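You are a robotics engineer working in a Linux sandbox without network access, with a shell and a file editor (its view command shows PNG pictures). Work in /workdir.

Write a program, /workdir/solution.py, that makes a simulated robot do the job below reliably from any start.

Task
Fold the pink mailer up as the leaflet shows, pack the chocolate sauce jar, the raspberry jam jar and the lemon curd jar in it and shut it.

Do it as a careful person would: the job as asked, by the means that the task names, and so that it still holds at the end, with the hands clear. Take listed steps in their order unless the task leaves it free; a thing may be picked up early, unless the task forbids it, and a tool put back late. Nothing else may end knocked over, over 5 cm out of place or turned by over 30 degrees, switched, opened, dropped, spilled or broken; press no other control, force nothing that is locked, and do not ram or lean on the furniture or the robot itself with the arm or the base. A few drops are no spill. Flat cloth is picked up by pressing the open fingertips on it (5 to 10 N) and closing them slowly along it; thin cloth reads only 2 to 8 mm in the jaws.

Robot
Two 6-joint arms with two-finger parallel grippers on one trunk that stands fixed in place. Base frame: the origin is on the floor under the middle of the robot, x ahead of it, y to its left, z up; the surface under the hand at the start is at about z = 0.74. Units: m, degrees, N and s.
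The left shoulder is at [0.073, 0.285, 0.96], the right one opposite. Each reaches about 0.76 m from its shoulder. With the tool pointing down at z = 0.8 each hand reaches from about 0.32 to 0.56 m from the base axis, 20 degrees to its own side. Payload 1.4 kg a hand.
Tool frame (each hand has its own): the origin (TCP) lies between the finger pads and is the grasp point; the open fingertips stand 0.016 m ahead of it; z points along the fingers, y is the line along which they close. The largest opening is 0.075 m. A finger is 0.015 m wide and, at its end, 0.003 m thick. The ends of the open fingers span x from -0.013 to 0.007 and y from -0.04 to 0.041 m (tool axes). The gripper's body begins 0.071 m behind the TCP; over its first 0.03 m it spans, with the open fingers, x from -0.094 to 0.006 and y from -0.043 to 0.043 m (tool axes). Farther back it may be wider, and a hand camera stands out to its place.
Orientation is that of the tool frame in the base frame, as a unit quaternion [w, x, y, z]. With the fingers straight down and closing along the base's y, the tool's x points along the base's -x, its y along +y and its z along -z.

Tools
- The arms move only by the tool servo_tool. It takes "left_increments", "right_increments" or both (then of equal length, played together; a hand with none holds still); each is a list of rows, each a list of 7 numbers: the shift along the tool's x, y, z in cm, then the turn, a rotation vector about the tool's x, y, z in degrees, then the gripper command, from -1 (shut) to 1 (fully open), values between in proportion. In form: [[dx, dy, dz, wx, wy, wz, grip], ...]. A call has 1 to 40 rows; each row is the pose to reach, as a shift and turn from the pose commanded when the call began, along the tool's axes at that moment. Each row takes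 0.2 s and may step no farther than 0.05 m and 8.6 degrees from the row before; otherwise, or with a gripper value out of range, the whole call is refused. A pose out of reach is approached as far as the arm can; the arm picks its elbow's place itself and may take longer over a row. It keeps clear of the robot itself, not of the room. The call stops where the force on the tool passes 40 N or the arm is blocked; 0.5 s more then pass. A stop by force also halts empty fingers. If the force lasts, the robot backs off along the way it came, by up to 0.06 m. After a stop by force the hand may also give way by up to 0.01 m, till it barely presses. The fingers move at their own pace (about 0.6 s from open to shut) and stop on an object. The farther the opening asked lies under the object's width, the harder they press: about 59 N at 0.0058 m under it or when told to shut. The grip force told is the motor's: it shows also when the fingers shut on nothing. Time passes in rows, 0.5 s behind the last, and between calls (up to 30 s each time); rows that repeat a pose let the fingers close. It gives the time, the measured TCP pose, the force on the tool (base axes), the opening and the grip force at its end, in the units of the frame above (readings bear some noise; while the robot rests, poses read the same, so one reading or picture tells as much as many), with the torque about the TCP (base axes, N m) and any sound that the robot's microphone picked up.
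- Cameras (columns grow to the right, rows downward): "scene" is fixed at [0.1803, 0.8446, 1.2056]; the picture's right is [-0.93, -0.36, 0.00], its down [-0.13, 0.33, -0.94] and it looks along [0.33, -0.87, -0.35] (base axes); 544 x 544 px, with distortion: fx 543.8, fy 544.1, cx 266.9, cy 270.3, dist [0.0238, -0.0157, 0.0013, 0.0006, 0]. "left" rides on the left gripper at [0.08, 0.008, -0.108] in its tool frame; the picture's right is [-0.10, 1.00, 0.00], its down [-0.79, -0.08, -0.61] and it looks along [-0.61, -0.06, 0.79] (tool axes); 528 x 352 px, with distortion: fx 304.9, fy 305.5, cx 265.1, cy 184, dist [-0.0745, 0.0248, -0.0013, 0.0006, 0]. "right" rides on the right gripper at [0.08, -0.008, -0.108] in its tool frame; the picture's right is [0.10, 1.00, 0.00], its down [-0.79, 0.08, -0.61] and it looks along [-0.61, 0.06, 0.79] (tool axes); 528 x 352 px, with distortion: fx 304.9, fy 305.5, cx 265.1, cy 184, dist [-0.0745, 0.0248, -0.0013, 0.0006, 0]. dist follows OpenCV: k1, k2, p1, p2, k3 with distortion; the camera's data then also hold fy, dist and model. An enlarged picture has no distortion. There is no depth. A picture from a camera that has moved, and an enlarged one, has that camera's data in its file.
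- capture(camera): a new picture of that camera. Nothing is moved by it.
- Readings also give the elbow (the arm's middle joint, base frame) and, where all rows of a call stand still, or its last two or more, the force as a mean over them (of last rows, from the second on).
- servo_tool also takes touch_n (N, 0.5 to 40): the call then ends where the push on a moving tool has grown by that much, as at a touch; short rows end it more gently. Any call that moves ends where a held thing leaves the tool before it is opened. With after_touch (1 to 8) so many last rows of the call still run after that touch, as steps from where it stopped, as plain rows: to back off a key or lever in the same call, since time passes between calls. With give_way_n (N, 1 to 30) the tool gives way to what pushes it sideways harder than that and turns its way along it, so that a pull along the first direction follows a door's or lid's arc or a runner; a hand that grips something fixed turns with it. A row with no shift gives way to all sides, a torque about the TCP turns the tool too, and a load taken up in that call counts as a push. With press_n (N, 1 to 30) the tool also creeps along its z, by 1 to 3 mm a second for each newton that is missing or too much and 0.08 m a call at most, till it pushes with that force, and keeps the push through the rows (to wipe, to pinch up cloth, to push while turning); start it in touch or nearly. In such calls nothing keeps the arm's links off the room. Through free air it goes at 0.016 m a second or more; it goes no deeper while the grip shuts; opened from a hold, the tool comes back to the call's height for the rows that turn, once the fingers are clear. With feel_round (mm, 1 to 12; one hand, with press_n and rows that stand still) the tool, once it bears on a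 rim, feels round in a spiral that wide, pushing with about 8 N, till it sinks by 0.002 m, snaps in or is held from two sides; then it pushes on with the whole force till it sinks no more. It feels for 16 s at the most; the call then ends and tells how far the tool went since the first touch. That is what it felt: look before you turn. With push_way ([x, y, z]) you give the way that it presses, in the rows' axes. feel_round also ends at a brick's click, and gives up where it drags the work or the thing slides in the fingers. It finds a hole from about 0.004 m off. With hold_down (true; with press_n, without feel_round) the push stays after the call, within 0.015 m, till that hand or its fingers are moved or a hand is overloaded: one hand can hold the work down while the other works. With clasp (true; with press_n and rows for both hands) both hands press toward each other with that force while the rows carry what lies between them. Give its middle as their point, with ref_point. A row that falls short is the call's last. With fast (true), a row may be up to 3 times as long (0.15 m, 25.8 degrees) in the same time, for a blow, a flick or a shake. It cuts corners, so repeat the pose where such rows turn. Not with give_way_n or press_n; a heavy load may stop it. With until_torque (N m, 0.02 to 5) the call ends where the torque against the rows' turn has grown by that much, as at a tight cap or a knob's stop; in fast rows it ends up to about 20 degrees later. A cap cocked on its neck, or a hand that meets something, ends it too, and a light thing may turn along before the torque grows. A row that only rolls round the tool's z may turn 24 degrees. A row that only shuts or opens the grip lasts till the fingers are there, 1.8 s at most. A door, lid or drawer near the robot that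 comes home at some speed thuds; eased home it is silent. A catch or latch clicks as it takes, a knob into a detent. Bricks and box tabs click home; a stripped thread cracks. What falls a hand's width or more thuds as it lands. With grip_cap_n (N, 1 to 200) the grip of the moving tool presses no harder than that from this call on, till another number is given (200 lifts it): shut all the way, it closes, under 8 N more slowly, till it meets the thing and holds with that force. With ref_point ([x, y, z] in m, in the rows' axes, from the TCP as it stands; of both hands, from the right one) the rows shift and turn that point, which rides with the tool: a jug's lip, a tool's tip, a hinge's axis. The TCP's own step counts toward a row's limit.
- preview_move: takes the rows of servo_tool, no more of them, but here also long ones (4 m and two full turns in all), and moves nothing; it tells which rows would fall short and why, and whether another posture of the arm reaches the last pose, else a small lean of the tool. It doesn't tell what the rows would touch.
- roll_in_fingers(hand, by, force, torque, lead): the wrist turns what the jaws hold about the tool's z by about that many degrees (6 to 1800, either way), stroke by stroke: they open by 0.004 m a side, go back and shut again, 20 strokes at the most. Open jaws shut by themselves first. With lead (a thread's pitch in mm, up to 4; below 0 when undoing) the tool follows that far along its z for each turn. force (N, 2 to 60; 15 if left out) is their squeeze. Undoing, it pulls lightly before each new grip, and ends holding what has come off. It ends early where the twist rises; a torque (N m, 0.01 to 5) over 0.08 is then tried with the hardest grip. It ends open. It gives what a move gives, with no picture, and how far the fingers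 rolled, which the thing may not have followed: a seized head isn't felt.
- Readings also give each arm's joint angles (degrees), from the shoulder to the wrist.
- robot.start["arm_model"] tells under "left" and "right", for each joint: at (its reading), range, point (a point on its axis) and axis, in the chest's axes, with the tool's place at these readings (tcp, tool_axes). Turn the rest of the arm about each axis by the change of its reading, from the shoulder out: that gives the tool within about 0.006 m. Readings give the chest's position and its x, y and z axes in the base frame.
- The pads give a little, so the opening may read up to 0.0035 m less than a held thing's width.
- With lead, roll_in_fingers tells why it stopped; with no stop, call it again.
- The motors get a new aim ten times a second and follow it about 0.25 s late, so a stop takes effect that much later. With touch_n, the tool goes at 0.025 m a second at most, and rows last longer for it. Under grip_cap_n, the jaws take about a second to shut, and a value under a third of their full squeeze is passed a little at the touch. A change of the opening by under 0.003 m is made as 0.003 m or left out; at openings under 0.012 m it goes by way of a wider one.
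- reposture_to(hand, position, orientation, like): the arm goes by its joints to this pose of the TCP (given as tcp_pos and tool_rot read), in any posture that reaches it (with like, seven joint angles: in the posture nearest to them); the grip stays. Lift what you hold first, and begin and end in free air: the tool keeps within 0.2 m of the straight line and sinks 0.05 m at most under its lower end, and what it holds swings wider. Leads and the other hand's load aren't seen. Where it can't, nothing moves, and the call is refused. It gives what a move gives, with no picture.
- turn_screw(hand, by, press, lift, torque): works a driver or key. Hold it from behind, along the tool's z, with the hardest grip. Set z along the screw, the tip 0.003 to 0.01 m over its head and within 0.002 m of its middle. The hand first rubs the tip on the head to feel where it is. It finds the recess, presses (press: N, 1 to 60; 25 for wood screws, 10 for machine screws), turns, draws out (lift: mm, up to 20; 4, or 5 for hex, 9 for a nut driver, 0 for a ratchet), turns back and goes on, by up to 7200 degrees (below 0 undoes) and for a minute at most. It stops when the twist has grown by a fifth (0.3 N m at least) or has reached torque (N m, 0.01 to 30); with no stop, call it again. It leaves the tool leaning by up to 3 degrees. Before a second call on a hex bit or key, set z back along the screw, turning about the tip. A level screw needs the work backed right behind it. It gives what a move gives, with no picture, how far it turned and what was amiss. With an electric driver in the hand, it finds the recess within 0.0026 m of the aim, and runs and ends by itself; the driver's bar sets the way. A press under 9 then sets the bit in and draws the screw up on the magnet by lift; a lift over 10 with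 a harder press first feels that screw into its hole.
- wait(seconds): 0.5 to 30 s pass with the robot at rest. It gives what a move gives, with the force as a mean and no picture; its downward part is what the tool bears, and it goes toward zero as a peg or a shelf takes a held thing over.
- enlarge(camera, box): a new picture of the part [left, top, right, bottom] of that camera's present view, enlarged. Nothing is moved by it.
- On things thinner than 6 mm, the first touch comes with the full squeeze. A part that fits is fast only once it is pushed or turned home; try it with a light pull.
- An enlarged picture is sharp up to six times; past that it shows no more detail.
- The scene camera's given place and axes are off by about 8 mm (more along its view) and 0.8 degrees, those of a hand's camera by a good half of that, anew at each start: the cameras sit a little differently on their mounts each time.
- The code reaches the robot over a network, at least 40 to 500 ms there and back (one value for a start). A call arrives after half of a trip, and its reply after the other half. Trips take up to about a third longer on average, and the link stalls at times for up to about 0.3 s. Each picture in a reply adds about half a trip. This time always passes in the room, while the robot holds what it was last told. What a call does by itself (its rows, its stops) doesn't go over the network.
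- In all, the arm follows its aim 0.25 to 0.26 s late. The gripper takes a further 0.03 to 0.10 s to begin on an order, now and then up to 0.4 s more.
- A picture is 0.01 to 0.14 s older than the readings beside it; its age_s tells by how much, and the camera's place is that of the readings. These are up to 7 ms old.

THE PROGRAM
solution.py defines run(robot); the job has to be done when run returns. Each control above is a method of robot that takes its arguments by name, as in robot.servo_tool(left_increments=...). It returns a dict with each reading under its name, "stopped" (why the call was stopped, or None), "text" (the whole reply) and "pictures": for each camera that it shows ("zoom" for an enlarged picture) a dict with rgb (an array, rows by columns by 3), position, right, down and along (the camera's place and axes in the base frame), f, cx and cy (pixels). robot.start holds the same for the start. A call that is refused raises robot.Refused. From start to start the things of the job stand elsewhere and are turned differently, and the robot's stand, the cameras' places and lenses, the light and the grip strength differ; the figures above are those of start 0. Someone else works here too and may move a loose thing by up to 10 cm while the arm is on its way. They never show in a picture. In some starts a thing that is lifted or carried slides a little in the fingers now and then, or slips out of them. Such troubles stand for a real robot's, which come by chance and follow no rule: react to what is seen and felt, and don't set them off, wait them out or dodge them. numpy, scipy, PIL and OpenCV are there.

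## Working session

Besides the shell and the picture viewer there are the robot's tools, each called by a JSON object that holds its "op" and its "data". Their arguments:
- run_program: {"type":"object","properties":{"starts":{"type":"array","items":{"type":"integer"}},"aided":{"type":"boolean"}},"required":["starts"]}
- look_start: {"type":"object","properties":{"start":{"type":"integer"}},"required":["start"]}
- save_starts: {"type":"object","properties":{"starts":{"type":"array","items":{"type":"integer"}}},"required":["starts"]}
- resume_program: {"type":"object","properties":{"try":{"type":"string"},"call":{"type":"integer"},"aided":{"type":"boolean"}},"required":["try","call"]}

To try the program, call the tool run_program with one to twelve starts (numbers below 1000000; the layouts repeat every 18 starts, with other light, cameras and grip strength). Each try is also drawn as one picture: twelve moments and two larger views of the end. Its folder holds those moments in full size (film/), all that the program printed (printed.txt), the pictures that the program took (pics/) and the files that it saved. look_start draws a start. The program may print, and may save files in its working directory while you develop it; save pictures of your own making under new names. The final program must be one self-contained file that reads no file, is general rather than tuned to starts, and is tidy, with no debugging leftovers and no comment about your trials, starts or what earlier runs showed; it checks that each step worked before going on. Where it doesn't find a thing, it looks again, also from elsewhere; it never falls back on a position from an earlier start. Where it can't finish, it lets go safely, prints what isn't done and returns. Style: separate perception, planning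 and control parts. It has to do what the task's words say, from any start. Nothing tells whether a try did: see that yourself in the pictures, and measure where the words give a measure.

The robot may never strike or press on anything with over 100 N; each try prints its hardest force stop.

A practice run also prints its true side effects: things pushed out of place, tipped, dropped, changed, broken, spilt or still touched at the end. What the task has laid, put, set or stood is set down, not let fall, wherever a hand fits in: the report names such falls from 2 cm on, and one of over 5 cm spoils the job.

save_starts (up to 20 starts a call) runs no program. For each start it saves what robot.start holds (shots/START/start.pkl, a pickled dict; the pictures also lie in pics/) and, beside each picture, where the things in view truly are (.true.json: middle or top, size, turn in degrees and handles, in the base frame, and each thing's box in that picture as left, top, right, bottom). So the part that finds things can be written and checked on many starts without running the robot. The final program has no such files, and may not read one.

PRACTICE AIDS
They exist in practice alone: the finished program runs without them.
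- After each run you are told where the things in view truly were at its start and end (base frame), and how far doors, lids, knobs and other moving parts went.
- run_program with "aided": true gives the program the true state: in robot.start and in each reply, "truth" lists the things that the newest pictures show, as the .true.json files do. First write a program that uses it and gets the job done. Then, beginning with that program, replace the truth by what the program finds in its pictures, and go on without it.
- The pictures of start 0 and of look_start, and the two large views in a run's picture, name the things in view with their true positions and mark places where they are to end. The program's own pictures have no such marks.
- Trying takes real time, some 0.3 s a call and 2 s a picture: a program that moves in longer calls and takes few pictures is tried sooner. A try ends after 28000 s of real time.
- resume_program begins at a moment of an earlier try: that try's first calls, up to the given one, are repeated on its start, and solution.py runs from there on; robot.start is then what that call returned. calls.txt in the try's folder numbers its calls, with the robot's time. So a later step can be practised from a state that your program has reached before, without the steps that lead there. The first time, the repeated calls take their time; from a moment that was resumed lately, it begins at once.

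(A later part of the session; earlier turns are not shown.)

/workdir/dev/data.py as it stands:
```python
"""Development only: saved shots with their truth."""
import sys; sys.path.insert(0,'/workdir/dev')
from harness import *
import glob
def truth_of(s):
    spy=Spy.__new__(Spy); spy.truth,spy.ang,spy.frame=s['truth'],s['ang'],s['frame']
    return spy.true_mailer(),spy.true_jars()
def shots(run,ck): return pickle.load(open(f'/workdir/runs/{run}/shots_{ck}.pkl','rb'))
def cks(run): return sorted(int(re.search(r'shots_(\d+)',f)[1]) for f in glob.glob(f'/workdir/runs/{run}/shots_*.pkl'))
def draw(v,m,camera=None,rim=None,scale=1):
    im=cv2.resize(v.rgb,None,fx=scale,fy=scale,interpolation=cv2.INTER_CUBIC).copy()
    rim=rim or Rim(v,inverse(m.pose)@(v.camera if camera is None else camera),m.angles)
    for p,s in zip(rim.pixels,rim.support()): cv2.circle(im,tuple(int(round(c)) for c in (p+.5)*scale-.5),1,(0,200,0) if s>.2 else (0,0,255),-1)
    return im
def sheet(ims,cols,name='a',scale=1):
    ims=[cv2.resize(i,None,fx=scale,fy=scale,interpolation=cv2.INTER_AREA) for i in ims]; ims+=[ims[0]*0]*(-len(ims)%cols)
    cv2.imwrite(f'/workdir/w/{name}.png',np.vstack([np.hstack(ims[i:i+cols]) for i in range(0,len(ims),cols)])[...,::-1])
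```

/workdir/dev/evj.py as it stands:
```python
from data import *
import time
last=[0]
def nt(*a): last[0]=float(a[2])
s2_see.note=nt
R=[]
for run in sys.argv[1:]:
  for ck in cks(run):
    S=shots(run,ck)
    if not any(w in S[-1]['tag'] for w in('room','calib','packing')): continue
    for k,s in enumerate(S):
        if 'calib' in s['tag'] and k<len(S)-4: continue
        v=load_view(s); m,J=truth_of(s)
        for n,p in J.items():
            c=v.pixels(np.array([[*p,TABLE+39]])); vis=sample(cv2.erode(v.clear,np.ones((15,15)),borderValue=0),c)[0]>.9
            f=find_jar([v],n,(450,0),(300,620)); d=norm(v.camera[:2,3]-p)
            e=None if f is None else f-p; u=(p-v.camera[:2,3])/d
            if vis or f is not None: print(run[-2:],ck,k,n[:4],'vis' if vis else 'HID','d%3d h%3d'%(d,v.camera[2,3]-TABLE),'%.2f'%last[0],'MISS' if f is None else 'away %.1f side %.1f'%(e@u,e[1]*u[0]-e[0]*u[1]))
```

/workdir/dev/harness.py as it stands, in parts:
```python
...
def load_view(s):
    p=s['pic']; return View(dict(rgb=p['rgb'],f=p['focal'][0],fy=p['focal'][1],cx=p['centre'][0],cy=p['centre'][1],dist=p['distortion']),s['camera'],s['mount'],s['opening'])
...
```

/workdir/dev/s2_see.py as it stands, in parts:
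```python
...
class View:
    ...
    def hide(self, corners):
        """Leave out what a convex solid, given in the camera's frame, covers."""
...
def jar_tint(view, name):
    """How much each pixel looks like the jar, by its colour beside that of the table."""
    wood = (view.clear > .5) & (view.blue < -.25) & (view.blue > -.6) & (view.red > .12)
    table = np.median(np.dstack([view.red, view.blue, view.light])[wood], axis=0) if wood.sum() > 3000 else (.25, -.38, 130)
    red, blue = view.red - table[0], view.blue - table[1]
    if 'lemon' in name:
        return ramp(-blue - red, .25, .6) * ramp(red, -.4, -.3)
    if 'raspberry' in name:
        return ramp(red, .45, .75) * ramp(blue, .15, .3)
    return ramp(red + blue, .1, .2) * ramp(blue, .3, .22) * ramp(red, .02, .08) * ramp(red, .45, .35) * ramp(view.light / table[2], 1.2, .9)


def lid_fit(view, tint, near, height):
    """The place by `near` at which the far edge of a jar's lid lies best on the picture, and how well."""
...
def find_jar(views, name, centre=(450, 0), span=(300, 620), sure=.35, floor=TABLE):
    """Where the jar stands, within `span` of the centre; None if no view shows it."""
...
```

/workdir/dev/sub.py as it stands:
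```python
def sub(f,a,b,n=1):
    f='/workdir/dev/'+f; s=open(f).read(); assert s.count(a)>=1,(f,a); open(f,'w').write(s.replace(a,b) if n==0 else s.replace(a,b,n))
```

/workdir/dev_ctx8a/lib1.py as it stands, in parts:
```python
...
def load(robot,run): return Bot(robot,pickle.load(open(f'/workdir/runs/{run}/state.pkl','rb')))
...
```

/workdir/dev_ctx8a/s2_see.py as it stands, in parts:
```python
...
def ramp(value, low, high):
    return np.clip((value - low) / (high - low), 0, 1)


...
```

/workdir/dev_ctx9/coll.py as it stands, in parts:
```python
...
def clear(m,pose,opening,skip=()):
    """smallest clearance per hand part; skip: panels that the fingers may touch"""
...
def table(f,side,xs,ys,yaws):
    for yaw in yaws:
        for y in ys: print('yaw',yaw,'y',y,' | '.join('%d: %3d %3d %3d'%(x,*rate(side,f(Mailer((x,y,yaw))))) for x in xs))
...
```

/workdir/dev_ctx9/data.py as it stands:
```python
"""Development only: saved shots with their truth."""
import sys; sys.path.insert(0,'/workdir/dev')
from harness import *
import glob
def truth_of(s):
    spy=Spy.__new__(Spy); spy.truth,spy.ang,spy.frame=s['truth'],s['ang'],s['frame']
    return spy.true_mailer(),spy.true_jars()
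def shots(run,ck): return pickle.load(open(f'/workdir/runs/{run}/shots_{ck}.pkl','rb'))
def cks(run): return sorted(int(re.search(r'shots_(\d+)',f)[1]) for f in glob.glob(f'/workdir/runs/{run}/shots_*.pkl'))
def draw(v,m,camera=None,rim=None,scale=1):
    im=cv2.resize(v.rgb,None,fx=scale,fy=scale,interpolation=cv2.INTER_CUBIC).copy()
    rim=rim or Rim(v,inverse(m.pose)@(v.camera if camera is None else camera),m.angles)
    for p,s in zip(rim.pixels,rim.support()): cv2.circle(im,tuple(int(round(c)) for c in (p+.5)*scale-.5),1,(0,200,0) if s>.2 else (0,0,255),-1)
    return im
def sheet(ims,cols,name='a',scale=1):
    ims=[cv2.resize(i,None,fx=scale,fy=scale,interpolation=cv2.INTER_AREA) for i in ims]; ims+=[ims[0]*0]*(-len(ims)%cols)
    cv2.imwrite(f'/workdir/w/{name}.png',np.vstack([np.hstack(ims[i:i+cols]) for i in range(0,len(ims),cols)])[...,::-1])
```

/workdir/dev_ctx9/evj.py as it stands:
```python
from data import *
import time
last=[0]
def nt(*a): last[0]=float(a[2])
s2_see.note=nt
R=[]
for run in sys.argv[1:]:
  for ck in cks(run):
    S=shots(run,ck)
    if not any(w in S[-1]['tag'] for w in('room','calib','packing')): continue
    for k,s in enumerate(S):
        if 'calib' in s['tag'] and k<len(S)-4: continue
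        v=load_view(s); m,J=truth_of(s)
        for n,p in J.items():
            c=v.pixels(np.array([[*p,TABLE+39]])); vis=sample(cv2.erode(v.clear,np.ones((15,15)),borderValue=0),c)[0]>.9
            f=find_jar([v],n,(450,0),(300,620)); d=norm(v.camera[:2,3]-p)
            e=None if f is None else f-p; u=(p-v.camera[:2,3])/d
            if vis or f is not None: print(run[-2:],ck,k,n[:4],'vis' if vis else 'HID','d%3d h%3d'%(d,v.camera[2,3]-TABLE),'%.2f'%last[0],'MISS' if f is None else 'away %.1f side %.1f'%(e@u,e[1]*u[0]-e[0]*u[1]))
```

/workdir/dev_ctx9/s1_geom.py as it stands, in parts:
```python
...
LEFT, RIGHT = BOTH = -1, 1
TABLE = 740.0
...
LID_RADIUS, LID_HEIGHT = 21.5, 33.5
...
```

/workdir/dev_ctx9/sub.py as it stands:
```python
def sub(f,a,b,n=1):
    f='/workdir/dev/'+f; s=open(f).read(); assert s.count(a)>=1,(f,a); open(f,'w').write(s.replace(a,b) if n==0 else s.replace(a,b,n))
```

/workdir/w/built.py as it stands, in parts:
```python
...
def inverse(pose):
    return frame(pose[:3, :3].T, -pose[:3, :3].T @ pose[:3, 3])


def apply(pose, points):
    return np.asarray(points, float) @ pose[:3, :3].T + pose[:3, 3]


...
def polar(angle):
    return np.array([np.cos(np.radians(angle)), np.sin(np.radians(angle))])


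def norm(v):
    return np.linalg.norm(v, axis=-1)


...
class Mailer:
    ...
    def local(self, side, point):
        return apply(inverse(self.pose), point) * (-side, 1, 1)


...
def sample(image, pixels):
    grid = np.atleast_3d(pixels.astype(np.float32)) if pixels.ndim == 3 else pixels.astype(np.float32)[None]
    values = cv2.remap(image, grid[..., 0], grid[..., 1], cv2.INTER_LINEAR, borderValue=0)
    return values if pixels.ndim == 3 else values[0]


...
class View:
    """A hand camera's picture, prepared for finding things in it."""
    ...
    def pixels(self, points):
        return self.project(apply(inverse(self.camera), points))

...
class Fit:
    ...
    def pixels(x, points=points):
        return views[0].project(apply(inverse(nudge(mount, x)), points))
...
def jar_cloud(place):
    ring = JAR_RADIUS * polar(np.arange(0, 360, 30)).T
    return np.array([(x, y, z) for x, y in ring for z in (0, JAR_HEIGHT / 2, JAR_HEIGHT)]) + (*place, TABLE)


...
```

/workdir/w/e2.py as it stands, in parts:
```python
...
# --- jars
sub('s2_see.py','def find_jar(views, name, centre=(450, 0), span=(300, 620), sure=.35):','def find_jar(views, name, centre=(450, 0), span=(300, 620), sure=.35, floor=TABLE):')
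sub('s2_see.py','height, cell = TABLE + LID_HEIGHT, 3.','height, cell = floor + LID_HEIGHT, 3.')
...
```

View /workdir/w/a.png

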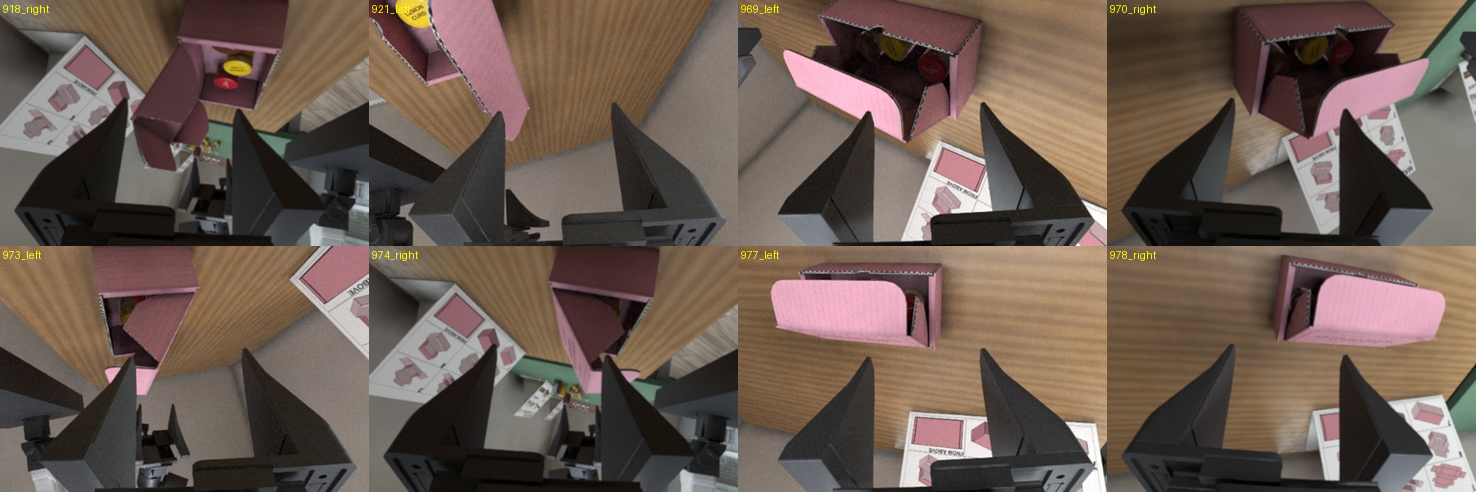

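```bash
cd /workdir && for s in 201 217; do sed -n '/shutting the lid 3/,$p' runs/074_start$s/log.txt | cut -c1-200; done
```

```text
-- shutting the lid 3
   glance 0.74 0.89 374 [ 1.1  2.1 -0.1]
#806 lowered l [-12 -62 128] miss [ 0  1 -3] w74.6/0 F [-1  0  2] (362 47 -89) rwt:84 riw:95 rW:101 lid:46 lW:98 tuck:66
#813 tuck 80 l [-14 -56 115] miss [ 2 -3  0] w59.5/0 F [ 0 -1  2] (361 48 -89) rwt:84 riw:95 rW:101 lid:46 lW:98 tuck:85
#815 tuck 101 l [-15 -47 104] miss [ 3 -1  1] w49.7/2 F [ 0 -3  3] (362 47 -89) rwt:84 riw:95 rW:101 lid:47 lW:98 tuck:104
#817 tuck 122 l [-16 -41  94] miss [4 6 4] w40.8/7 F [-1 -3  4] (362 47 -90) rwt:84 riw:95 rW:101 lid:51 lW:98 tuck:115
#818 lid 56 l [-15 -43  84] miss [3 3 2] w40.6/6 F [-1 -3  4] (362 47 -90) rwt:84 riw:95 rW:101 lid:57 lW:98 tuck:115
#819 lid 62 l [-15 -45  72] miss [3 3 4] w40.3/4 F [-1 -3  3] (362 47 -90) rwt:84 riw:95 rW:101 lid:64 lW:98 tuck:115
#820 lid 68 l [-15 -45  62] miss [3 2 4] w40.3/4 F [-1 -3  3] (362 47 -90) rwt:84 riw:95 rW:101 lid:70 lW:98 tuck:115
#821 press 71 l [ -9 -19  89] miss [-3  3  3] w41.9/0 F [-1  0  1] (362 47 -90) rwt:84 riw:95 rW:101 lid:77 lW:98 tuck:100
#823 press 75 l [-12 -19  84] miss [0 2 3] w47.8/0 F [ 0 -1  1] (362 47 -90) rwt:84 riw:95 rW:101 lid:78 lW:98 tuck:100
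#825 press 90 l [-12 -15  66] miss [ 0 -5  2] w61.9/0 F [1 0 2] (362 47 -90) rwt:84 riw:95 rW:101 lid:91 lW:98 tuck:88
   survey 0.85 0.97
== CK 838 shutting the lid t=1632.4 (362 47 -90) rwt:84 riw:95 rW:101 lid:91 lW:98 tuck:88
   error [-0.1 -2.1 -0.2] tuck-5 lfe+13 lbe+9 rfe+10 rbe+12
== CK 839 end t=1639.7 (362 47 -90) rwt:84 riw:95 rW:101 lid:91 lW:98 tuck:88
   error [-0.1 -2.1 -0.2] tuck-5 lfe+13 lbe+9 rfe+10 rbe+12
-- shutting the lid 3
   glance 0.74 0.92 382 [ 2.6  2.2 -0.3]
#892 lowered l [-13 -64 125] miss [ 0  1 -2] w74.8/0 F [-1  1  3] (358 45 -90) lW:99 lid:48 tuck:64 rW:98
#900 tuck 90 l [-16 -57 105] miss [4 2 3] w53.8/1 F [ 0 -2  3] (358 45 -90) lW:99 lid:52 tuck:86 rW:98
#902 tuck 111 l [-17 -43  97] miss [5 0 3] w44.9/2 F [-2 -2  3] (359 45 -90) lW:99 lid:53 tuck:111 rW:98
#904 lid 56 l [-15 -44  83] miss [3 2 1] w41.2/1 F [-1 -1  3] (359 45 -90) lW:98 lid:58 tuck:115 rW:98
#905 lid 62 l [-15 -45  72] miss [3 1 2] w41.2/1 F [-1 -2  2] (359 45 -90) lW:98 lid:65 tuck:115 rW:98
#906 lid 68 l [-16 -44  64] miss [3 0 0] w40.9/0 F [-4 -5  7] (359 45 -90) lW:98 lid:70 tuck:116 rW:98
#908 press 73 l [ -8 -17  89] miss [-5 -1 -1] w40.9/0 F [-2 -2  1] (359 45 -90) lW:98 lid:74 tuck:101 rW:98
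#910 press 82 l [ -7 -13  78] miss [-6 -7 -2] w58.2/0 F [-1 -2  3] (359 45 -90) lW:98 lid:82 tuck:97 rW:98
#912 press 92 l [ -6 -14  67] miss [-6 -7 -3] w61.9/0 F [ 0  0 10] (359 45 -90) lW:98 lid:91 tuck:88 rW:98
   survey 0.86 0.98
== CK 924 shutting the lid t=1433.4 (359 45 -90) lW:98 lid:91 tuck:88 rW:98
   error [-1.2 -0.3 -0.3] tuck+14 lfe+5 lbe+10 liw+7 rfe+7
== CK 925 end t=1439.0 (359 45 -90) lW:98 lid:91 tuck:88 rW:98
   error [-1.2 -0.3 -0.3] tuck+14 lfe+5 lbe+10 liw+7 rfe+7
```

```bash
cd /workdir && for s in 211 201 217; do echo $s; sed -n '/== CK.*opening the lid/,/folding the left wing 3/p' runs/074_start$s/log.txt | grep -v "survey\|error" | sed 's/rwt.*//; s/lid:.*//' | cut -c1-200; done
```

```text
211
== CK 630 opening the lid t=1088.3 (343 32 -88) 
   jar raspberry jam jar 0.66 [451. 382.]
   jar chocolate sauce jar 0.52 [ 347. -368.]
   jar lemon curd jar 0.67 [ 264. -314.]
-- packing the raspberry jam jar 5
   jar raspberry jam jar 0.35 [455. 381.]
#644 took raspberry jam jar l [-344  121   22] miss [0 1 2] w42.4/30 F [0 0 1] (343 32 -88) 
#652 lowered l [-53  10  38] miss [ 1 -1 -1] w42.4/29 F [ 0 -1 -1] (343 32 -88) 
#653 lowered l [-52  10  33] miss [ 0 -1 -2] w42.4/29 F [ 0  0 -1] (343 32 -88) 
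#654 lowered l [-52  11  27] miss [ 0 -2 -3] w42.4/30 F [0 0 1] (343 32 -88) 
   jar raspberry jam jar 0.75 [355.3  85.6]
   jar chocolate sauce jar 0.51 [ 348. -368.]
   jar lemon curd jar 0.67 [ 264. -313.]
== CK 676 packing the raspberry jam jar t=1160.1 (345 33 -88) 
   jars choc [ 348. -368.] lemo [ 264. -313.] rasp in [-51.8  11. ] | true rasp [353.5  88.3] t0 choc [ 348.6 -367.7] t0 lemo [ 264.7 -314.1] t0
-- packing the lemon curd jar 5
   jar lemon curd jar 0.53 [ 260. -319.]
#681 took lemon curd jar r [-351  -93   24] miss [0 0 0] w42.4/29 F [0 0 1] (345 33 -88) 
#687 lowered r [  1 -11  37] miss [-1  2  0] w42.3/29 F [-1  1 -1] (345 33 -88) 
#688 lowered r [  1 -10  32] miss [-1  1 -1] w42.3/30 F [-1  1  0] (345 33 -88) 
#689 lowered r [  1 -10  27] miss [-1  1 -3] w42.3/29 F [ 0 -1  3] (345 33 -88) 
   jar raspberry jam jar 0.74 [353.9  85. ]
   jar lemon curd jar 0.76 [333.9  24. ]
   jar chocolate sauce jar 0.53 [ 347. -368.]
== CK 711 packing the lemon curd jar t=1217.7 (342 32 -89) 
   jars choc [ 347. -368.] rasp in [-52.   11.2] lemo in [ 9. -9.] | true rasp [352.5  87.3] t0 choc [ 348.6 -367.7] t0 lemo [333.3  25.6] t0
-- packing the chocolate sauce jar 5
   jar chocolate sauce jar 0.41 [ 345. -375.]
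#717 took chocolate sauce jar r [-408    0   24] miss [0 1 0] w41.8/28 F [1 0 2] (342 32 -89) 
#723 lowered r [-58   9  38] miss [ 0  0 -1] w41.8/28 F [0 0 0] (342 32 -89) 
#724 lowered r [-59  10  32] miss [ 1 -1 -1] w41.8/28 F [0 0 0] (342 32 -89) 
#725 lowered r [-58   9  27] miss [ 0  0 -3] w41.8/28 F [0 0 1] (342 32 -89) 
   jar raspberry jam jar 0.74 [355.1  83.8]
   jar chocolate sauce jar 0.58 [357.1 -37.2]
   jar lemon curd jar 0.72 [338.1  19.8]
== CK 739 packing the chocolate sauce jar t=1264.8 (346 31 -88) 
   jars rasp in [-51.7  10.7] choc in [69.3  8.7] lemo in [11.7 -8.4] | true rasp [353.5  86.3] t0 choc [357.1 -33.8] t0 lemo [336.3  24.6] t0
-- folding the left wing 3
201
== CK 570 opening the lid t=1138.0 (367 50 -89) 
   jar raspberry jam jar 0.67 [503. 391.]
   jar chocolate sauce jar 0.55 [ 422. -331.]
   jar lemon curd jar 0.66 [ 654. -172.]
-- packing the raspberry jam jar 5
   jar raspberry jam jar 0.45 [503. 392.]
#584 took raspberry jam jar l [-341  144   23] miss [ 1 -1  1] w42.4/27 F [ 1 -1  0] (367 50 -89) 
#593 lowered l [-51  10  41] miss [-1 -1 -4] w42.4/27 F [-1 -1  0] (367 50 -89) 
#594 lowered l [-52   9  36] miss [ 0  0 -5] w42.4/26 F [-1  0  0] (367 50 -89) 
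#595 lowered l [-51   8  28] miss [-1  1 -4] w42.4/27 F [0 0 0] (367 50 -89) 
   jar raspberry jam jar 0.74 [375.2  98.3]
   jar chocolate sauce jar 0.57 [ 423. -330.]
   jar lemon curd jar 0.65 [ 655. -169.]
== CK 617 packing the raspberry jam jar t=1224.7 (367 50 -89) 
   jars lemo [ 655. -169.] choc [ 423. -330.] rasp in [-48.8   9.9] | true rasp [373.6 101.3] t0 choc [ 422.9 -329.5] t0 lemo [ 652.4 -169.1] t0
-- packing the lemon curd jar 5
   jar lemon curd jar 0.54 [ 657. -167.]
#623 took lemon curd jar r [-222  285   21] miss [1 1 3] w42.6/26 F [ 0  0 -1] (367 50 -89) 
#629 lowered r [ 0 -9 38] miss [ 0  0 -1] w42.6/27 F [ 0 -1  0] (367 50 -89) 
#630 lowered r [ 0 -8 31] miss [ 0 -1  0] w42.6/26 F [0 0 0] (367 50 -89) 
#631 lowered r [ 1 -7 27] miss [-1 -2 -3] w42.6/26 F [0 0 0] (367 50 -89) 
   jar raspberry jam jar 0.74 [373.3  97.9]
   jar lemon curd jar 0.76 [359.3  45.9]
   jar chocolate sauce jar 0.58 [ 423. -330.]
== CK 653 packing the lemon curd jar t=1293.7 (366 50 -89) 
   jars choc [ 423. -330.] rasp in [-48.9   8.5] lemo in [ 2.9 -6. ] | true rasp [373.6 101.3] t0 choc [ 422.9 -329.5] t0 lemo [359.8  48.5] t0
-- packing the chocolate sauce jar 5
   jar chocolate sauce jar 0.45 [ 422. -336.]
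#659 took chocolate sauce jar r [-386   51   23] miss [1 2 1] w42.4/27 F [1 0 1] (366 50 -89) 
#666 lowered r [-53   9  38] miss [ 0  0 -1] w42.4/27 F [ 0  1 -1] (366 50 -89) 
#667 lowered r [-54   9  31] miss [1 0 0] w42.4/27 F [0 1 0] (366 50 -89) 
#668 lowered r [-53   9  26] miss [ 0  0 -2] w42.4/26 F [ 0  1 -1] (366 50 -89) 
   jar raspberry jam jar 0.74 [375.1  97.3]
   jar chocolate sauce jar 0.62 [379.1  -3.7]
   jar lemon curd jar 0.75 [362.1  54.3]
== CK 682 packing the chocolate sauce jar t=1350.0 (368 49 -88) 
   jars rasp in [-48.8   9.3] choc in [52.3 10.6] lemo in [-6.1 -4.8] | true rasp [374.6 100.3] t0 choc [378.9  -7.8] t0 lemo [360.8  47.5] t0
-- folding the left wing 3
217
== CK 641 opening the lid t=1022.9 (362 35 -86) 
   jar raspberry jam jar 0.32 [427. 398.]
   jar chocolate sauce jar 0.50 [ 442. -343.]
   jar lemon curd jar 0.67 [ 271. -333.]
   jar raspberry jam jar 0.43 [430. 400.]
-- packing the raspberry jam jar 5
   jar raspberry jam jar 0.26 [432. 399.]
#662 took raspberry jam jar l [-359   95   24] miss [1 0 0] w42.4/29 F [0 0 3] (362 35 -86) 
#670 lowered l [-52   9  40] miss [ 0  0 -3] w42.4/28 F [-1 -1  0] (362 35 -86) 
#671 lowered l [-52   9  34] miss [ 0  0 -3] w42.4/29 F [-1 -1 -1] (362 35 -86) 
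#672 lowered l [-51   9  29] miss [-1  0 -5] w42.4/28 F [0 0 1] (362 35 -86) 
   jar raspberry jam jar 0.74 [369.6  91.1]
   jar chocolate sauce jar 0.51 [ 443. -342.]
   jar lemon curd jar 0.66 [ 271. -333.]
== CK 694 packing the raspberry jam jar t=1097.8 (363 36 -87) 
   jars choc [ 443. -342.] lemo [ 271. -333.] rasp in [-54.4  11.2] | true rasp [369.5  93.5] t0 choc [ 447.2 -340.8] t0 lemo [ 273.9 -330.7] t0
-- packing the lemon curd jar 5
   jar lemon curd jar 0.52 [ 270. -336.]
#700 took lemon curd jar r [-367 -114   23] miss [0 1 1] w42.4/28 F [1 0 0] (363 36 -87) 
#710 lowered r [ 2 -7 41] miss [-2 -2 -4] w42.4/28 F [-1  0 -1] (363 36 -87) 
#711 lowered r [ 2 -8 34] miss [-2 -1 -3] w42.4/28 F [ 1 -1 -1] (363 36 -87) 
#712 lowered r [ 3 -7 27] miss [-3 -2 -3] w42.4/28 F [-1  0 -1] (363 36 -87) 
   jar raspberry jam jar 0.74 [367.6  89.5]
   jar lemon curd jar 0.76 [353.6  27.5]
   jar chocolate sauce jar 0.52 [ 443. -342.]
== CK 734 packing the lemon curd jar t=1157.4 (361 36 -88) 
   jars choc [ 443. -342.] rasp in [-53.6  10.4] lemo in [ 7.7 -6.3] | true rasp [368.5  93.5] t0 choc [ 447.2 -340.8] t0 lemo [354.8  32.2] t0
-- packing the chocolate sauce jar 5
   jar chocolate sauce jar 0.34 [ 444. -342.]
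#740 took chocolate sauce jar r [-382   67   22] miss [1 1 2] w42.4/28 F [1 0 0] (361 36 -88) 
#749 lowered r [-56  11  43] miss [-1 -1 -6] w42.8/29 F [0 0 0] (361 36 -88) 
#750 lowered r [-57  10  43] miss [  0   0 -12] w42.8/29 F [-2 -2  3] (361 36 -88) 
#751 lowered r [-53  12  42] miss [ -4  -2 -18] w42.6/28 F [-1 -1  4] (361 36 -88) 
   jar raspberry jam jar 0.73 [368.1  89.4]
   jar chocolate sauce jar 0.59 [375.1  -4.6]
   jar lemon curd jar 0.73 [356.1  26.4]
== CK 765 packing the chocolate sauce jar t=1205.5 (362 35 -87) 
   jars rasp in [-53.5  10.6] choc in [40.7 13. ] lemo in [ 8.8 -4.4] | true rasp [368.5  93.5] t0 choc [374.7  -7.4] t0 lemo [355.8  31.2] t0
-- folding the left wing 3
```

```bash
cd /workdir && sed -n '/CK 542/,/CK 570/p' runs/074_start201/log.txt | cut -c1-170; sed -n '/CK 529/,/CK 582/p' runs/074_start211/log.txt | cut -c1-190; sed -n 555,562p runs/074_start201/calls.txt | cut -c1-200; cd dev; for r in 060_start17 061_start17 069_start17 074_start201 074_start211 074_start217; do [ -d ../runs/$r ] && python3 evj.py $r; done > ../w/evj.txt; ls -d ../runs/06[01]*; grep -c . ../w/evj.txt; grep "vis" ../w/evj.txt | grep MISS | head -40; grep HID ../w/evj.txt | awk '$10>8||$10<-8||$12>8||$12<-8' | head -20
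```

```text
== CK 542 locking the left inner wall t=1084.2 (365 48 -89) rwt:85 riw:95
   error [-0.9 -1.2  0.1] lfe+9 lbe+10 rfe+7 rbe+12
-- opening the lid 3
   glance 0.74 0.96 1098 [-0.3  0.8 -0.2]
#547 pinched front wall r [-62 -54  37] miss [ 0 -2 -1] w2.3/56 F [0 0 1] (368 49 -88) rwt:85 riw:95
#552 sweep l [-70  83 143] miss [0 2 2] w0.0/38 F [ 0 -4  0] (368 49 -89) rwt:85 riw:95 lid:-11
#554 sweep l [-70 120 117] miss [0 3 1] w0.0/38 F [ 1 -3  2] (368 49 -89) rwt:85 riw:95 back:84 lid:-40
#556 sprung l [-72  66 147] miss [2 1 3] w0.0/38 F [1 0 0] (368 49 -89) rwt:85 riw:95 back:84 lid:-20
#559  > right hand OOR: row 1 (row 1: the arm can't take that pose from this posture; short by 0.0 m and 7.0 degrees)
   survey 0.75 0.98
== CK 570 opening the lid t=1138.0 (367 50 -89) rwt:85 riw:95 lid:-20
== CK 529 locking the right inner wall t=917.5 (363 52 -86) rwt:88 riw:91 row:90 front:91 low:34 back:88
   error [ 0.2  0.3 -0.9] rfe+7 rbe+6
-- locking the left inner wall 3
   glance 0.54 0.86 837 [-0.1  1.   0.2]
#534 pinched front wall r [-62 -54  36] miss [ 1 -1 -1] w2.2/50 F [ 0 -1  3] (366 53 -87) rwt:88 riw:91 row:90 front:91 low:34 back:88
#538 sweep l [-204    3   53] miss [-3  0 -3] w0.0/39 F [-1  1  0] (366 53 -87) rwt:88 riw:91 row:90 front:90 low:34 back:88
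#540 sweep l [-171    3   93] miss [0 0 1] w0.0/39 F [-1  1  0] (366 53 -87) rwt:88 riw:91 row:90 front:90 low:56 back:88
#542 sweep l [-126    3  112] miss [2 0 0] w3.9/0 F [ 0 -2  0] (366 53 -87) rwt:88 riw:91 row:90 front:90 low:81 lwt:3 back:88 liw:2
#544 sweep l [-95   4 107] miss [ 3 -1  0] w19.8/0 F [-1  0  0] (366 53 -87) rwt:88 riw:91 row:90 front:90 low:90 lwt:14 back:88 liw:12
#546 roll 130 l [-73   4 109] miss [-1 -2 -3] w32.9/0 F [-2 -2  2] (366 53 -87) rwt:88 riw:91 row:90 front:90 low:90 lwt:27 back:88 liw:13
#548 roll 154 l [-54   4  94] miss [-5 -1 -3] w55.8/0 F [ 0 -1  2] (366 53 -87) rwt:88 riw:91 row:90 front:90 low:90 lwt:52 back:88 liw:12
#550 roll 178 l [-55   3  69] miss [2 0 2] w67.9/1 F [0 0 1] (366 53 -87) lwt:84 liw:11
#552 roll 202 l [-60   3  55] miss [ 5  0 -2] w67.3/0 F [ 0 -1  4] (365 53 -87) low:83 lwt:82 liw:32
#554 roll 226 l [-60   6  33] miss [-1 -3 -2] w46.4/1 F [-1  0  1] (365 53 -87) lwt:96 liw:37
#556 roll 250 l [-75   6  16] miss [-1 -3 -2] w29.8/1 F [1 1 1] (365 53 -87) lwt:99 liw:59
#558 tilted l [-91  32  22] miss [-7  7  1] w29.5/1 F [ 1  1 -1] (367 52 -87) lwt:98 liw:57
#559 narrow l [-95  37  24] miss [-3  2 -1] w18.7/1 F [-1 -1  2] (369 51 -88) lwt:80
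#560 palm l [-93  43  20] miss [-5 -4 -5] w19.3/3 F [ 1 -1  7] (369 51 -88) lwt:81
#561 STOP stopped in row 1 (left hand): the held thing left the tool; the commanded pose is now the measured one
#562 nipped l [-95  37  14] miss [-3  2  1] w16.3/0 F [1 2 6] (369 52 -88) lwt:72 liw:102
#563 nipped l [-96  37  14] miss [-2  2  1] w13.9/0 F [0 0 9] (369 52 -88) rwt:88 riw:92 row:90 front:89 low:90 lwt:70 back:88 liw:108
#564  > heard: click, click
#564 nipped l [-97  34  12] miss [-1  5  3] w12.2/0 F [ 0 -1  7] (368 52 -87) lwt:83 liw:96
#566 home l [-95  36  13] miss [-3  3  0] w19.1/0 F [ 1  0 16] (368 52 -87) 
#570  > right hand OOR: row 1 (row 1: the arm can't take that pose from this posture; short by 0.0 m and 5.0 degrees)
   survey 0.74 0.98
== CK 582 locking the left inner wall t=1012.3 (369 53 -88) 
555 1112.7 s servo_tool
556 1115.5 s servo_tool
557 1117.0 s servo_tool
558 1118.6 s servo_tool
559 1120.5 s servo_tool
560 1121.8 s reposture_to
561 1123.3 s servo_tool
562 1125.1 s servo_tool
../runs/060_start10
../runs/060_start17
../runs/061_start10
../runs/061_start17
368
17 714 1 choc vis d201 h332 0.30 MISS
17 714 4 rasp vis d129 h159 0.33 MISS
17 714 7 choc vis d624 h215 0.16 MISS
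17 714 9 choc vis d696 h207 0.26 MISS
17 748 3 choc vis d624 h216 0.15 MISS
17 748 5 choc vis d696 h207 0.25 MISS
17 748 8 choc vis d201 h333 0.29 MISS
17 777 0 choc vis d124 h127 0.33 MISS
17 777 6 choc vis d246 h207 0.23 MISS
01 617 2 lemo vis d649 h336 0.00 MISS
01 617 7 choc vis d618 h211 0.18 MISS
01 617 9 choc vis d697 h208 0.25 MISS
01 617 13 lemo vis d650 h337 0.00 MISS
01 653 3 choc vis d618 h210 0.16 MISS
01 653 5 choc vis d698 h206 0.24 MISS
11 74 0 lemo vis d612 h158 0.00 MISS
11 110 0 choc vis d188 h116 0.30 MISS
11 676 4 rasp vis d118 h158 0.35 MISS
11 676 7 choc vis d614 h216 0.20 MISS
11 711 3 choc vis d615 h215 0.17 MISS
11 739 6 choc vis d247 h210 0.28 MISS
17 99 3 rasp vis d231 h338 0.31 MISS
17 138 3 rasp vis d233 h339 0.28 MISS
17 138 5 rasp vis d242 h351 0.33 MISS
17 694 1 choc vis d210 h336 0.30 MISS
17 694 2 rasp vis d233 h336 0.32 MISS
17 694 7 rasp vis d733 h354 0.30 MISS
17 694 8 rasp vis d110 h156 0.26 MISS
17 694 11 choc vis d625 h212 0.18 MISS
17 694 13 choc vis d688 h211 0.00 MISS
17 694 16 choc vis d210 h334 0.30 MISS
17 734 3 choc vis d625 h211 0.00 MISS
17 734 5 choc vis d691 h212 0.00 MISS
17 734 8 choc vis d208 h335 0.31 MISS
17 765 0 choc vis d125 h137 0.34 MISS
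17 714 5 lemo HID d581 h289 0.57 away 10.8 side -1.6
01 51 17 lemo HID d421 h325 0.44 away -47.6 side 3.0
01 75 2 lemo HID d421 h324 0.44 away -48.2 side 1.1
01 98 2 lemo HID d422 h323 0.35 away -51.4 side 4.5
01 617 1 lemo HID d422 h325 0.44 away -49.8 side 2.7
01 617 12 lemo HID d422 h325 0.44 away -48.2 side 1.0
11 711 1 choc HID d621 h292 0.37 away -19.0 side -3.1
17 99 2 lemo HID d394 h333 0.35 away -48.1 side 6.0
```

```bash
cd /workdir && cat > w/c1.py <<'EOF'
import sys; sys.path.insert(0,'/workdir/dev')
from data import *
import json
crops={n:[] for n in JARS}; rows=[]
def stats(v,c):
    wood = (v.clear > .5) & (v.blue < -.25) & (v.blue > -.6) & (v.red > .12)
    t=np.median(np.dstack([v.red,v.blue,v.light])[wood],axis=0) if wood.sum()>3000 else (.25,-.38,130)
    return [np.median(sample(i,c)) for i in (v.red,v.blue,v.light)],t
for run in '060_start10 061_start10 061_start17 074_start201 074_start211 074_start217'.split():
  for ck in cks(run):
    S=shots(run,ck)
    if not any(w in S[-1]['tag'] for w in('room','calib','packing')): continue
    for k,s in enumerate(S):
        if 'calib' in s['tag'] and k<len(S)-4: continue
        v=load_view(s); m,J=truth_of(s)
        for n,p in J.items():
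            if 'rasp' not in n: continue
            c=v.pixels(np.array([[*(p+r*polar(a)),TABLE+38] for a in range(0,360,20) for r in (10,15)]))
            if sample(cv2.erode(v.clear,np.ones((15,15)),borderValue=0),c).min()<.9 or norm(v.camera[:2,3]-p)>400: continue
            a,t=stats(v,c); rows.append((a[0]-t[0],a[1]-t[1],a[0],a[1],a[2],t[2]))
            crops[n].append((a[0]-t[0],cv2.resize(cv2.getRectSubPix(v.rgb,(90,90),tuple(map(float,c.mean(0)))),(135,135))))
rows=np.array(sorted(rows)); np.set_printoptions(precision=2); print(rows[:14]); print(rows[14::6])
from PIL import Image
for f,c in (('083_left',(311,27)),('101_left',(331,122))):
    im=np.array(Image.open(f'/workdir/runs/074_start208/pics/{f}.png').convert('RGB')); j=json.load(open(f'/workdir/runs/074_start208/pics/{f}.json'))
    v=View(dict(j,rgb=im),np.eye(4),np.eye(4),75); v.clear[:]=1
    print(f,stats(v,np.array([c+r*polar(a) for a in range(0,360,20) for r in (8,13)])), [np.median(i[v.pink>.5]) for i in (v.red,v.blue)])
    crops[JARS[0]].append((0,cv2.resize(cv2.getRectSubPix(im,(90,90),c),(135,135))))
sheet([c for _,c in sorted(crops[JARS[0]],key=lambda c:c[0])[:30]],10)
EOF
python3 w/c1.py
```

```text
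[[ -0.24   0.38   0.05  -0.01 248.62 159.74]
 [  0.4    0.47   0.72   0.04 170.52 126.96]
 [  0.42   0.45   0.73   0.06  97.23  90.87]
 [  0.42   0.45   0.73   0.06  98.    90.99]
 [  0.43   0.48   0.69   0.1  148.49 114.08]
 [  0.43   0.33   0.65   0.05 108.68 121.08]
 [  0.44   0.47   0.75   0.04 168.68 124.57]
 [  0.46   0.45   0.75   0.04 169.   142.73]
 [  0.56   0.45   0.83   0.05 161.98 171.59]
 [  0.56   0.45   0.83   0.05 161.36 171.13]
 [  0.58   0.46   0.86   0.05 160.31 153.22]
 [  0.58   0.36   0.82   0.06 109.3  113.55]
 [  0.59   0.46   0.95   0.02 112.32  89.66]
 [  0.63   0.46   0.87   0.05 148.19 124.59]]
[[  0.71   0.46   0.95   0.04 135.36 114.46]
 [  0.8    0.45   1.1    0.03 105.21  92.99]
 [  0.9    0.43   1.11   0.14  86.04 113.97]
 [  0.96   0.43   1.16   0.14  80.32 111.83]
 [  0.99   0.48   1.22   0.17  95.57  85.68]
 [  1.     0.48   1.23   0.17  96.73  85.77]
 [  1.08   0.49   1.29   0.2   94.11 111.19]
 [  1.1    0.47   1.43   0.08  98.85 113.24]
 [  1.12   0.5    1.35   0.21 102.42 106.92]
 [  1.13   0.5    1.34   0.21  98.36 118.45]
 [  1.17   0.45   1.43   0.11  91.65  97.51]
 [  1.21   0.49   1.44   0.19  83.98 115.17]
 [  1.28   0.44   1.54   0.06  88.64 156.31]
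 [  1.32   0.51   1.53   0.24 105.29 136.78]]
083_left ([0.38558254, 0.059594944, 186.15594], array([  0.22,  -0.31, 151.83], dtype=float32)) [0.26213348, 0.07023743]
101_left ([0.29577, 0.05296132, 198.39343], array([  0.21,  -0.3 , 142.19], dtype=float32)) [0.30468708, 0.035163127]
```

View /workdir/w/a.png

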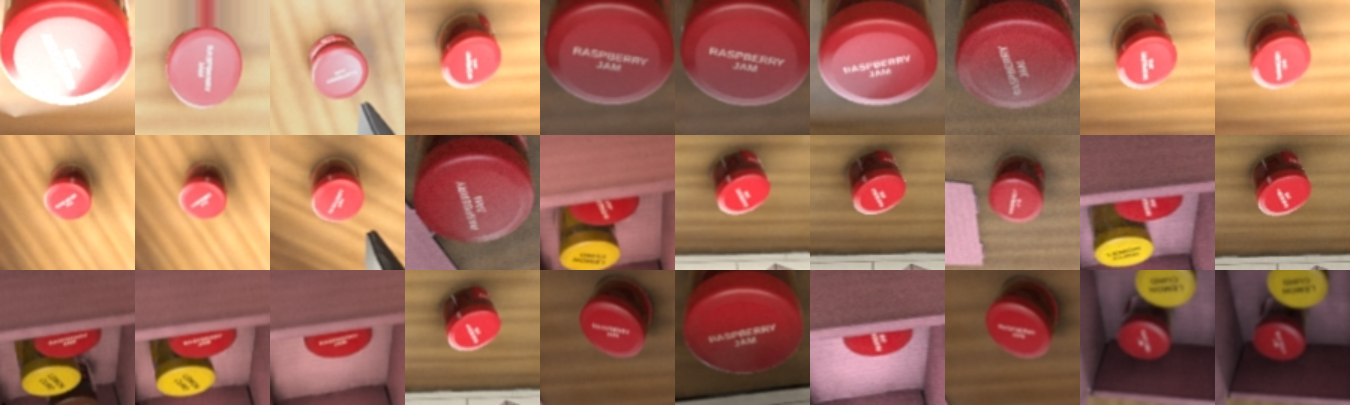

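```bash
cd /workdir && cat > w/e4.py <<'EOF'
import sys; sys.path.insert(0,'/workdir/dev')
from sub import sub
sub('s2_see.py','''    """How much each pixel looks like the jar, by its colour beside that of the table."""''','''    """How much each pixel looks like the jar (None: like anything but the table), by its colour beside the table's."""''')
sub('s2_see.py','''    if 'lemon' in name:''','''    if name is None:
        return ramp(np.hypot(1.5 * red + .4 * blue, .8 * blue), .1, .22)
    if 'lemon' in name:''')
EOF
python3 w/e4.py; cat > w/c2.py <<'EOF'
import sys; sys.path.insert(0,'/workdir/dev')
from data import *
last=[0,None]
def nt(*a): last[:]=float(a[2]),a[3]
s2_see.note=nt
T=[];F=[];C=[];E=[];B=[]
for run in '060_start10 061_start10 061_start17 074_start201 074_start211 074_start217'.split():
  for ck in cks(run):
    S=shots(run,ck)
    if not any(w in S[-1]['tag'] for w in('room','calib','packing')): continue
    for k,s in enumerate(S):
        if 'calib' in s['tag'] and k<len(S)-4: continue
        v=load_view(s); m,J=truth_of(s); h=v.camera[2,3]-TABLE
        vis={n:sample(cv2.erode(v.clear,np.ones((15,15)),borderValue=0),v.pixels(np.array([[*p,TABLE+39]])))[0]>.9 and not (abs(m.local(LEFT,(*p,0))[:2])<(90,50)).all() for n,p in J.items()}
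        if h<170:
            for n,p in J.items():
                if vis[n] and norm(v.camera[:2,3]-p)<170:
                    t=jar_tint(v,None); a=lid_fit(v,t,p,TABLE+LID_HEIGHT); C.append(a[0]); u=(p-v.camera[:2,3]); u/=norm(u)
                    E+=[lid_fit(v,t,p+d,TABLE+LID_HEIGHT)[0] for d in (70*u,70*u[::-1]*(1,-1),-70*u[::-1]*(1,-1))]
                    print('close',run[-3:],ck,n[:4],'%.2f'%a[0],a[1]-p,np.round(E[-3:],2).tolist())
        elif h>280:
            for n,p in J.items():
                if vis[n] and norm(v.camera[:2,3]-p)<400: find_jar([v],None,p,(20,20)); T.append((last[0],n[:4]))
            for p in J.values(): v.hide(apply(inverse(v.camera),jar_cloud(p)))
            find_jar([v],None); F.append((last[0],run[-3:],ck,k,last[1]))
print([t for t in sorted(T)[:20]],len(T),np.median([t[0] for t in T]))
for f in sorted(F,key=lambda f:-f[0])[:12]: print(f)
EOF
python3 w/c2.py
```

```text
close t10 70 rasp 0.33 [1. 2.] [0.15000000596046448, 0.14000000059604645, 0.07999999821186066]
close t10 72 rasp 0.33 [2. 2.] [0.14000000059604645, 0.14000000059604645, 0.07999999821186066]
close t17 73 choc 0.45 [-1. -1.] [0.07999999821186066, 0.07999999821186066, 0.07000000029802322]
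close t17 93 lemo 0.49 [1. 1.] [0.07999999821186066, 0.07999999821186066, 0.07000000029802322]
close t17 114 lemo 0.48 [ 2. -1.] [0.10000000149011612, 0.18000000715255737, 0.28999999165534973]
close 201 75 rasp 0.51 [5. 0.] [0.07999999821186066, 0.10000000149011612, 0.14000000059604645]
close 201 98 choc 0.46 [ 0. -2.] [0.10999999940395355, 0.11999999731779099, 0.1899999976158142]
close 201 617 rasp 0.30 [5. 1.] [0.15000000596046448, 0.14000000059604645, 0.09000000357627869]
close 201 653 lemo 0.46 [6. 2.] [0.10999999940395355, 0.14000000059604645, 0.10000000149011612]
close 201 682 choc 0.44 [-1. -7.] [0.10000000149011612, 0.10000000149011612, 0.10999999940395355]
close 211 74 rasp 0.39 [ 5. -2.] [0.25999999046325684, 0.18000000715255737, 0.10000000149011612]
close 211 110 lemo 0.48 [ -3. -10.] [0.09000000357627869, 0.15000000596046448, 0.10000000149011612]
close 211 676 rasp 0.45 [6. 1.] [0.10999999940395355, 0.07999999821186066, 0.09000000357627869]
close 211 711 lemo 0.46 [-4. -7.] [0.07999999821186066, 0.09000000357627869, 0.20999999344348907]
close 211 739 choc 0.41 [-4. -8.] [0.09000000357627869, 0.07999999821186066, 0.09000000357627869]
close 217 99 choc 0.39 [-2. -3.] [0.30000001192092896, 0.07000000029802322, 0.07000000029802322]
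close 217 138 lemo 0.51 [ 0. -2.] [0.07999999821186066, 0.07000000029802322, 0.07000000029802322]
close 217 694 rasp 0.33 [2. 0.] [0.14000000059604645, 0.10000000149011612, 0.09000000357627869]
close 217 734 lemo 0.45 [-5. -6.] [0.11999999731779099, 0.10999999940395355, 0.09000000357627869]
close 217 765 choc 0.34 [-3. -3.] [0.11999999731779099, 0.07000000029802322, 0.07000000029802322]
[(0.45, 'choc'), (0.49, 'choc'), (0.49, 'choc'), (0.49, 'choc'), (0.49, 'rasp'), (0.5, 'choc'), (0.51, 'choc'), (0.51, 'choc'), (0.51, 'choc'), (0.51, 'lemo'), (0.51, 'lemo'), (0.51, 'lemo'), (0.52, 'choc'), (0.52, 'choc'), (0.52, 'choc'), (0.52, 'choc'), (0.52, 'choc'), (0.53, 'choc'), (0.53, 'choc'), (0.53, 'choc')] 104 0.56
(0.53, '217', 67, 26, array([553., 149.]))
(0.53, '217', 99, 7, array([388., -87.]))
(0.53, '217', 138, 2, array([541., 104.]))
(0.53, '217', 138, 7, array([387., -87.]))
(0.53, '217', 138, 11, array([553., 148.]))
(0.52, '211', 74, 1, array([ 638., -139.]))
(0.5, '211', 87, 1, array([ 640., -139.]))
(0.5, '211', 110, 2, array([495.,  90.]))
(0.5, '217', 99, 8, array([516.,  24.]))
(0.49, '211', 51, 16, array([ 641., -140.]))
(0.49, '211', 74, 4, array([492.,  89.]))
(0.49, '211', 87, 2, array([495.,  92.]))
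```

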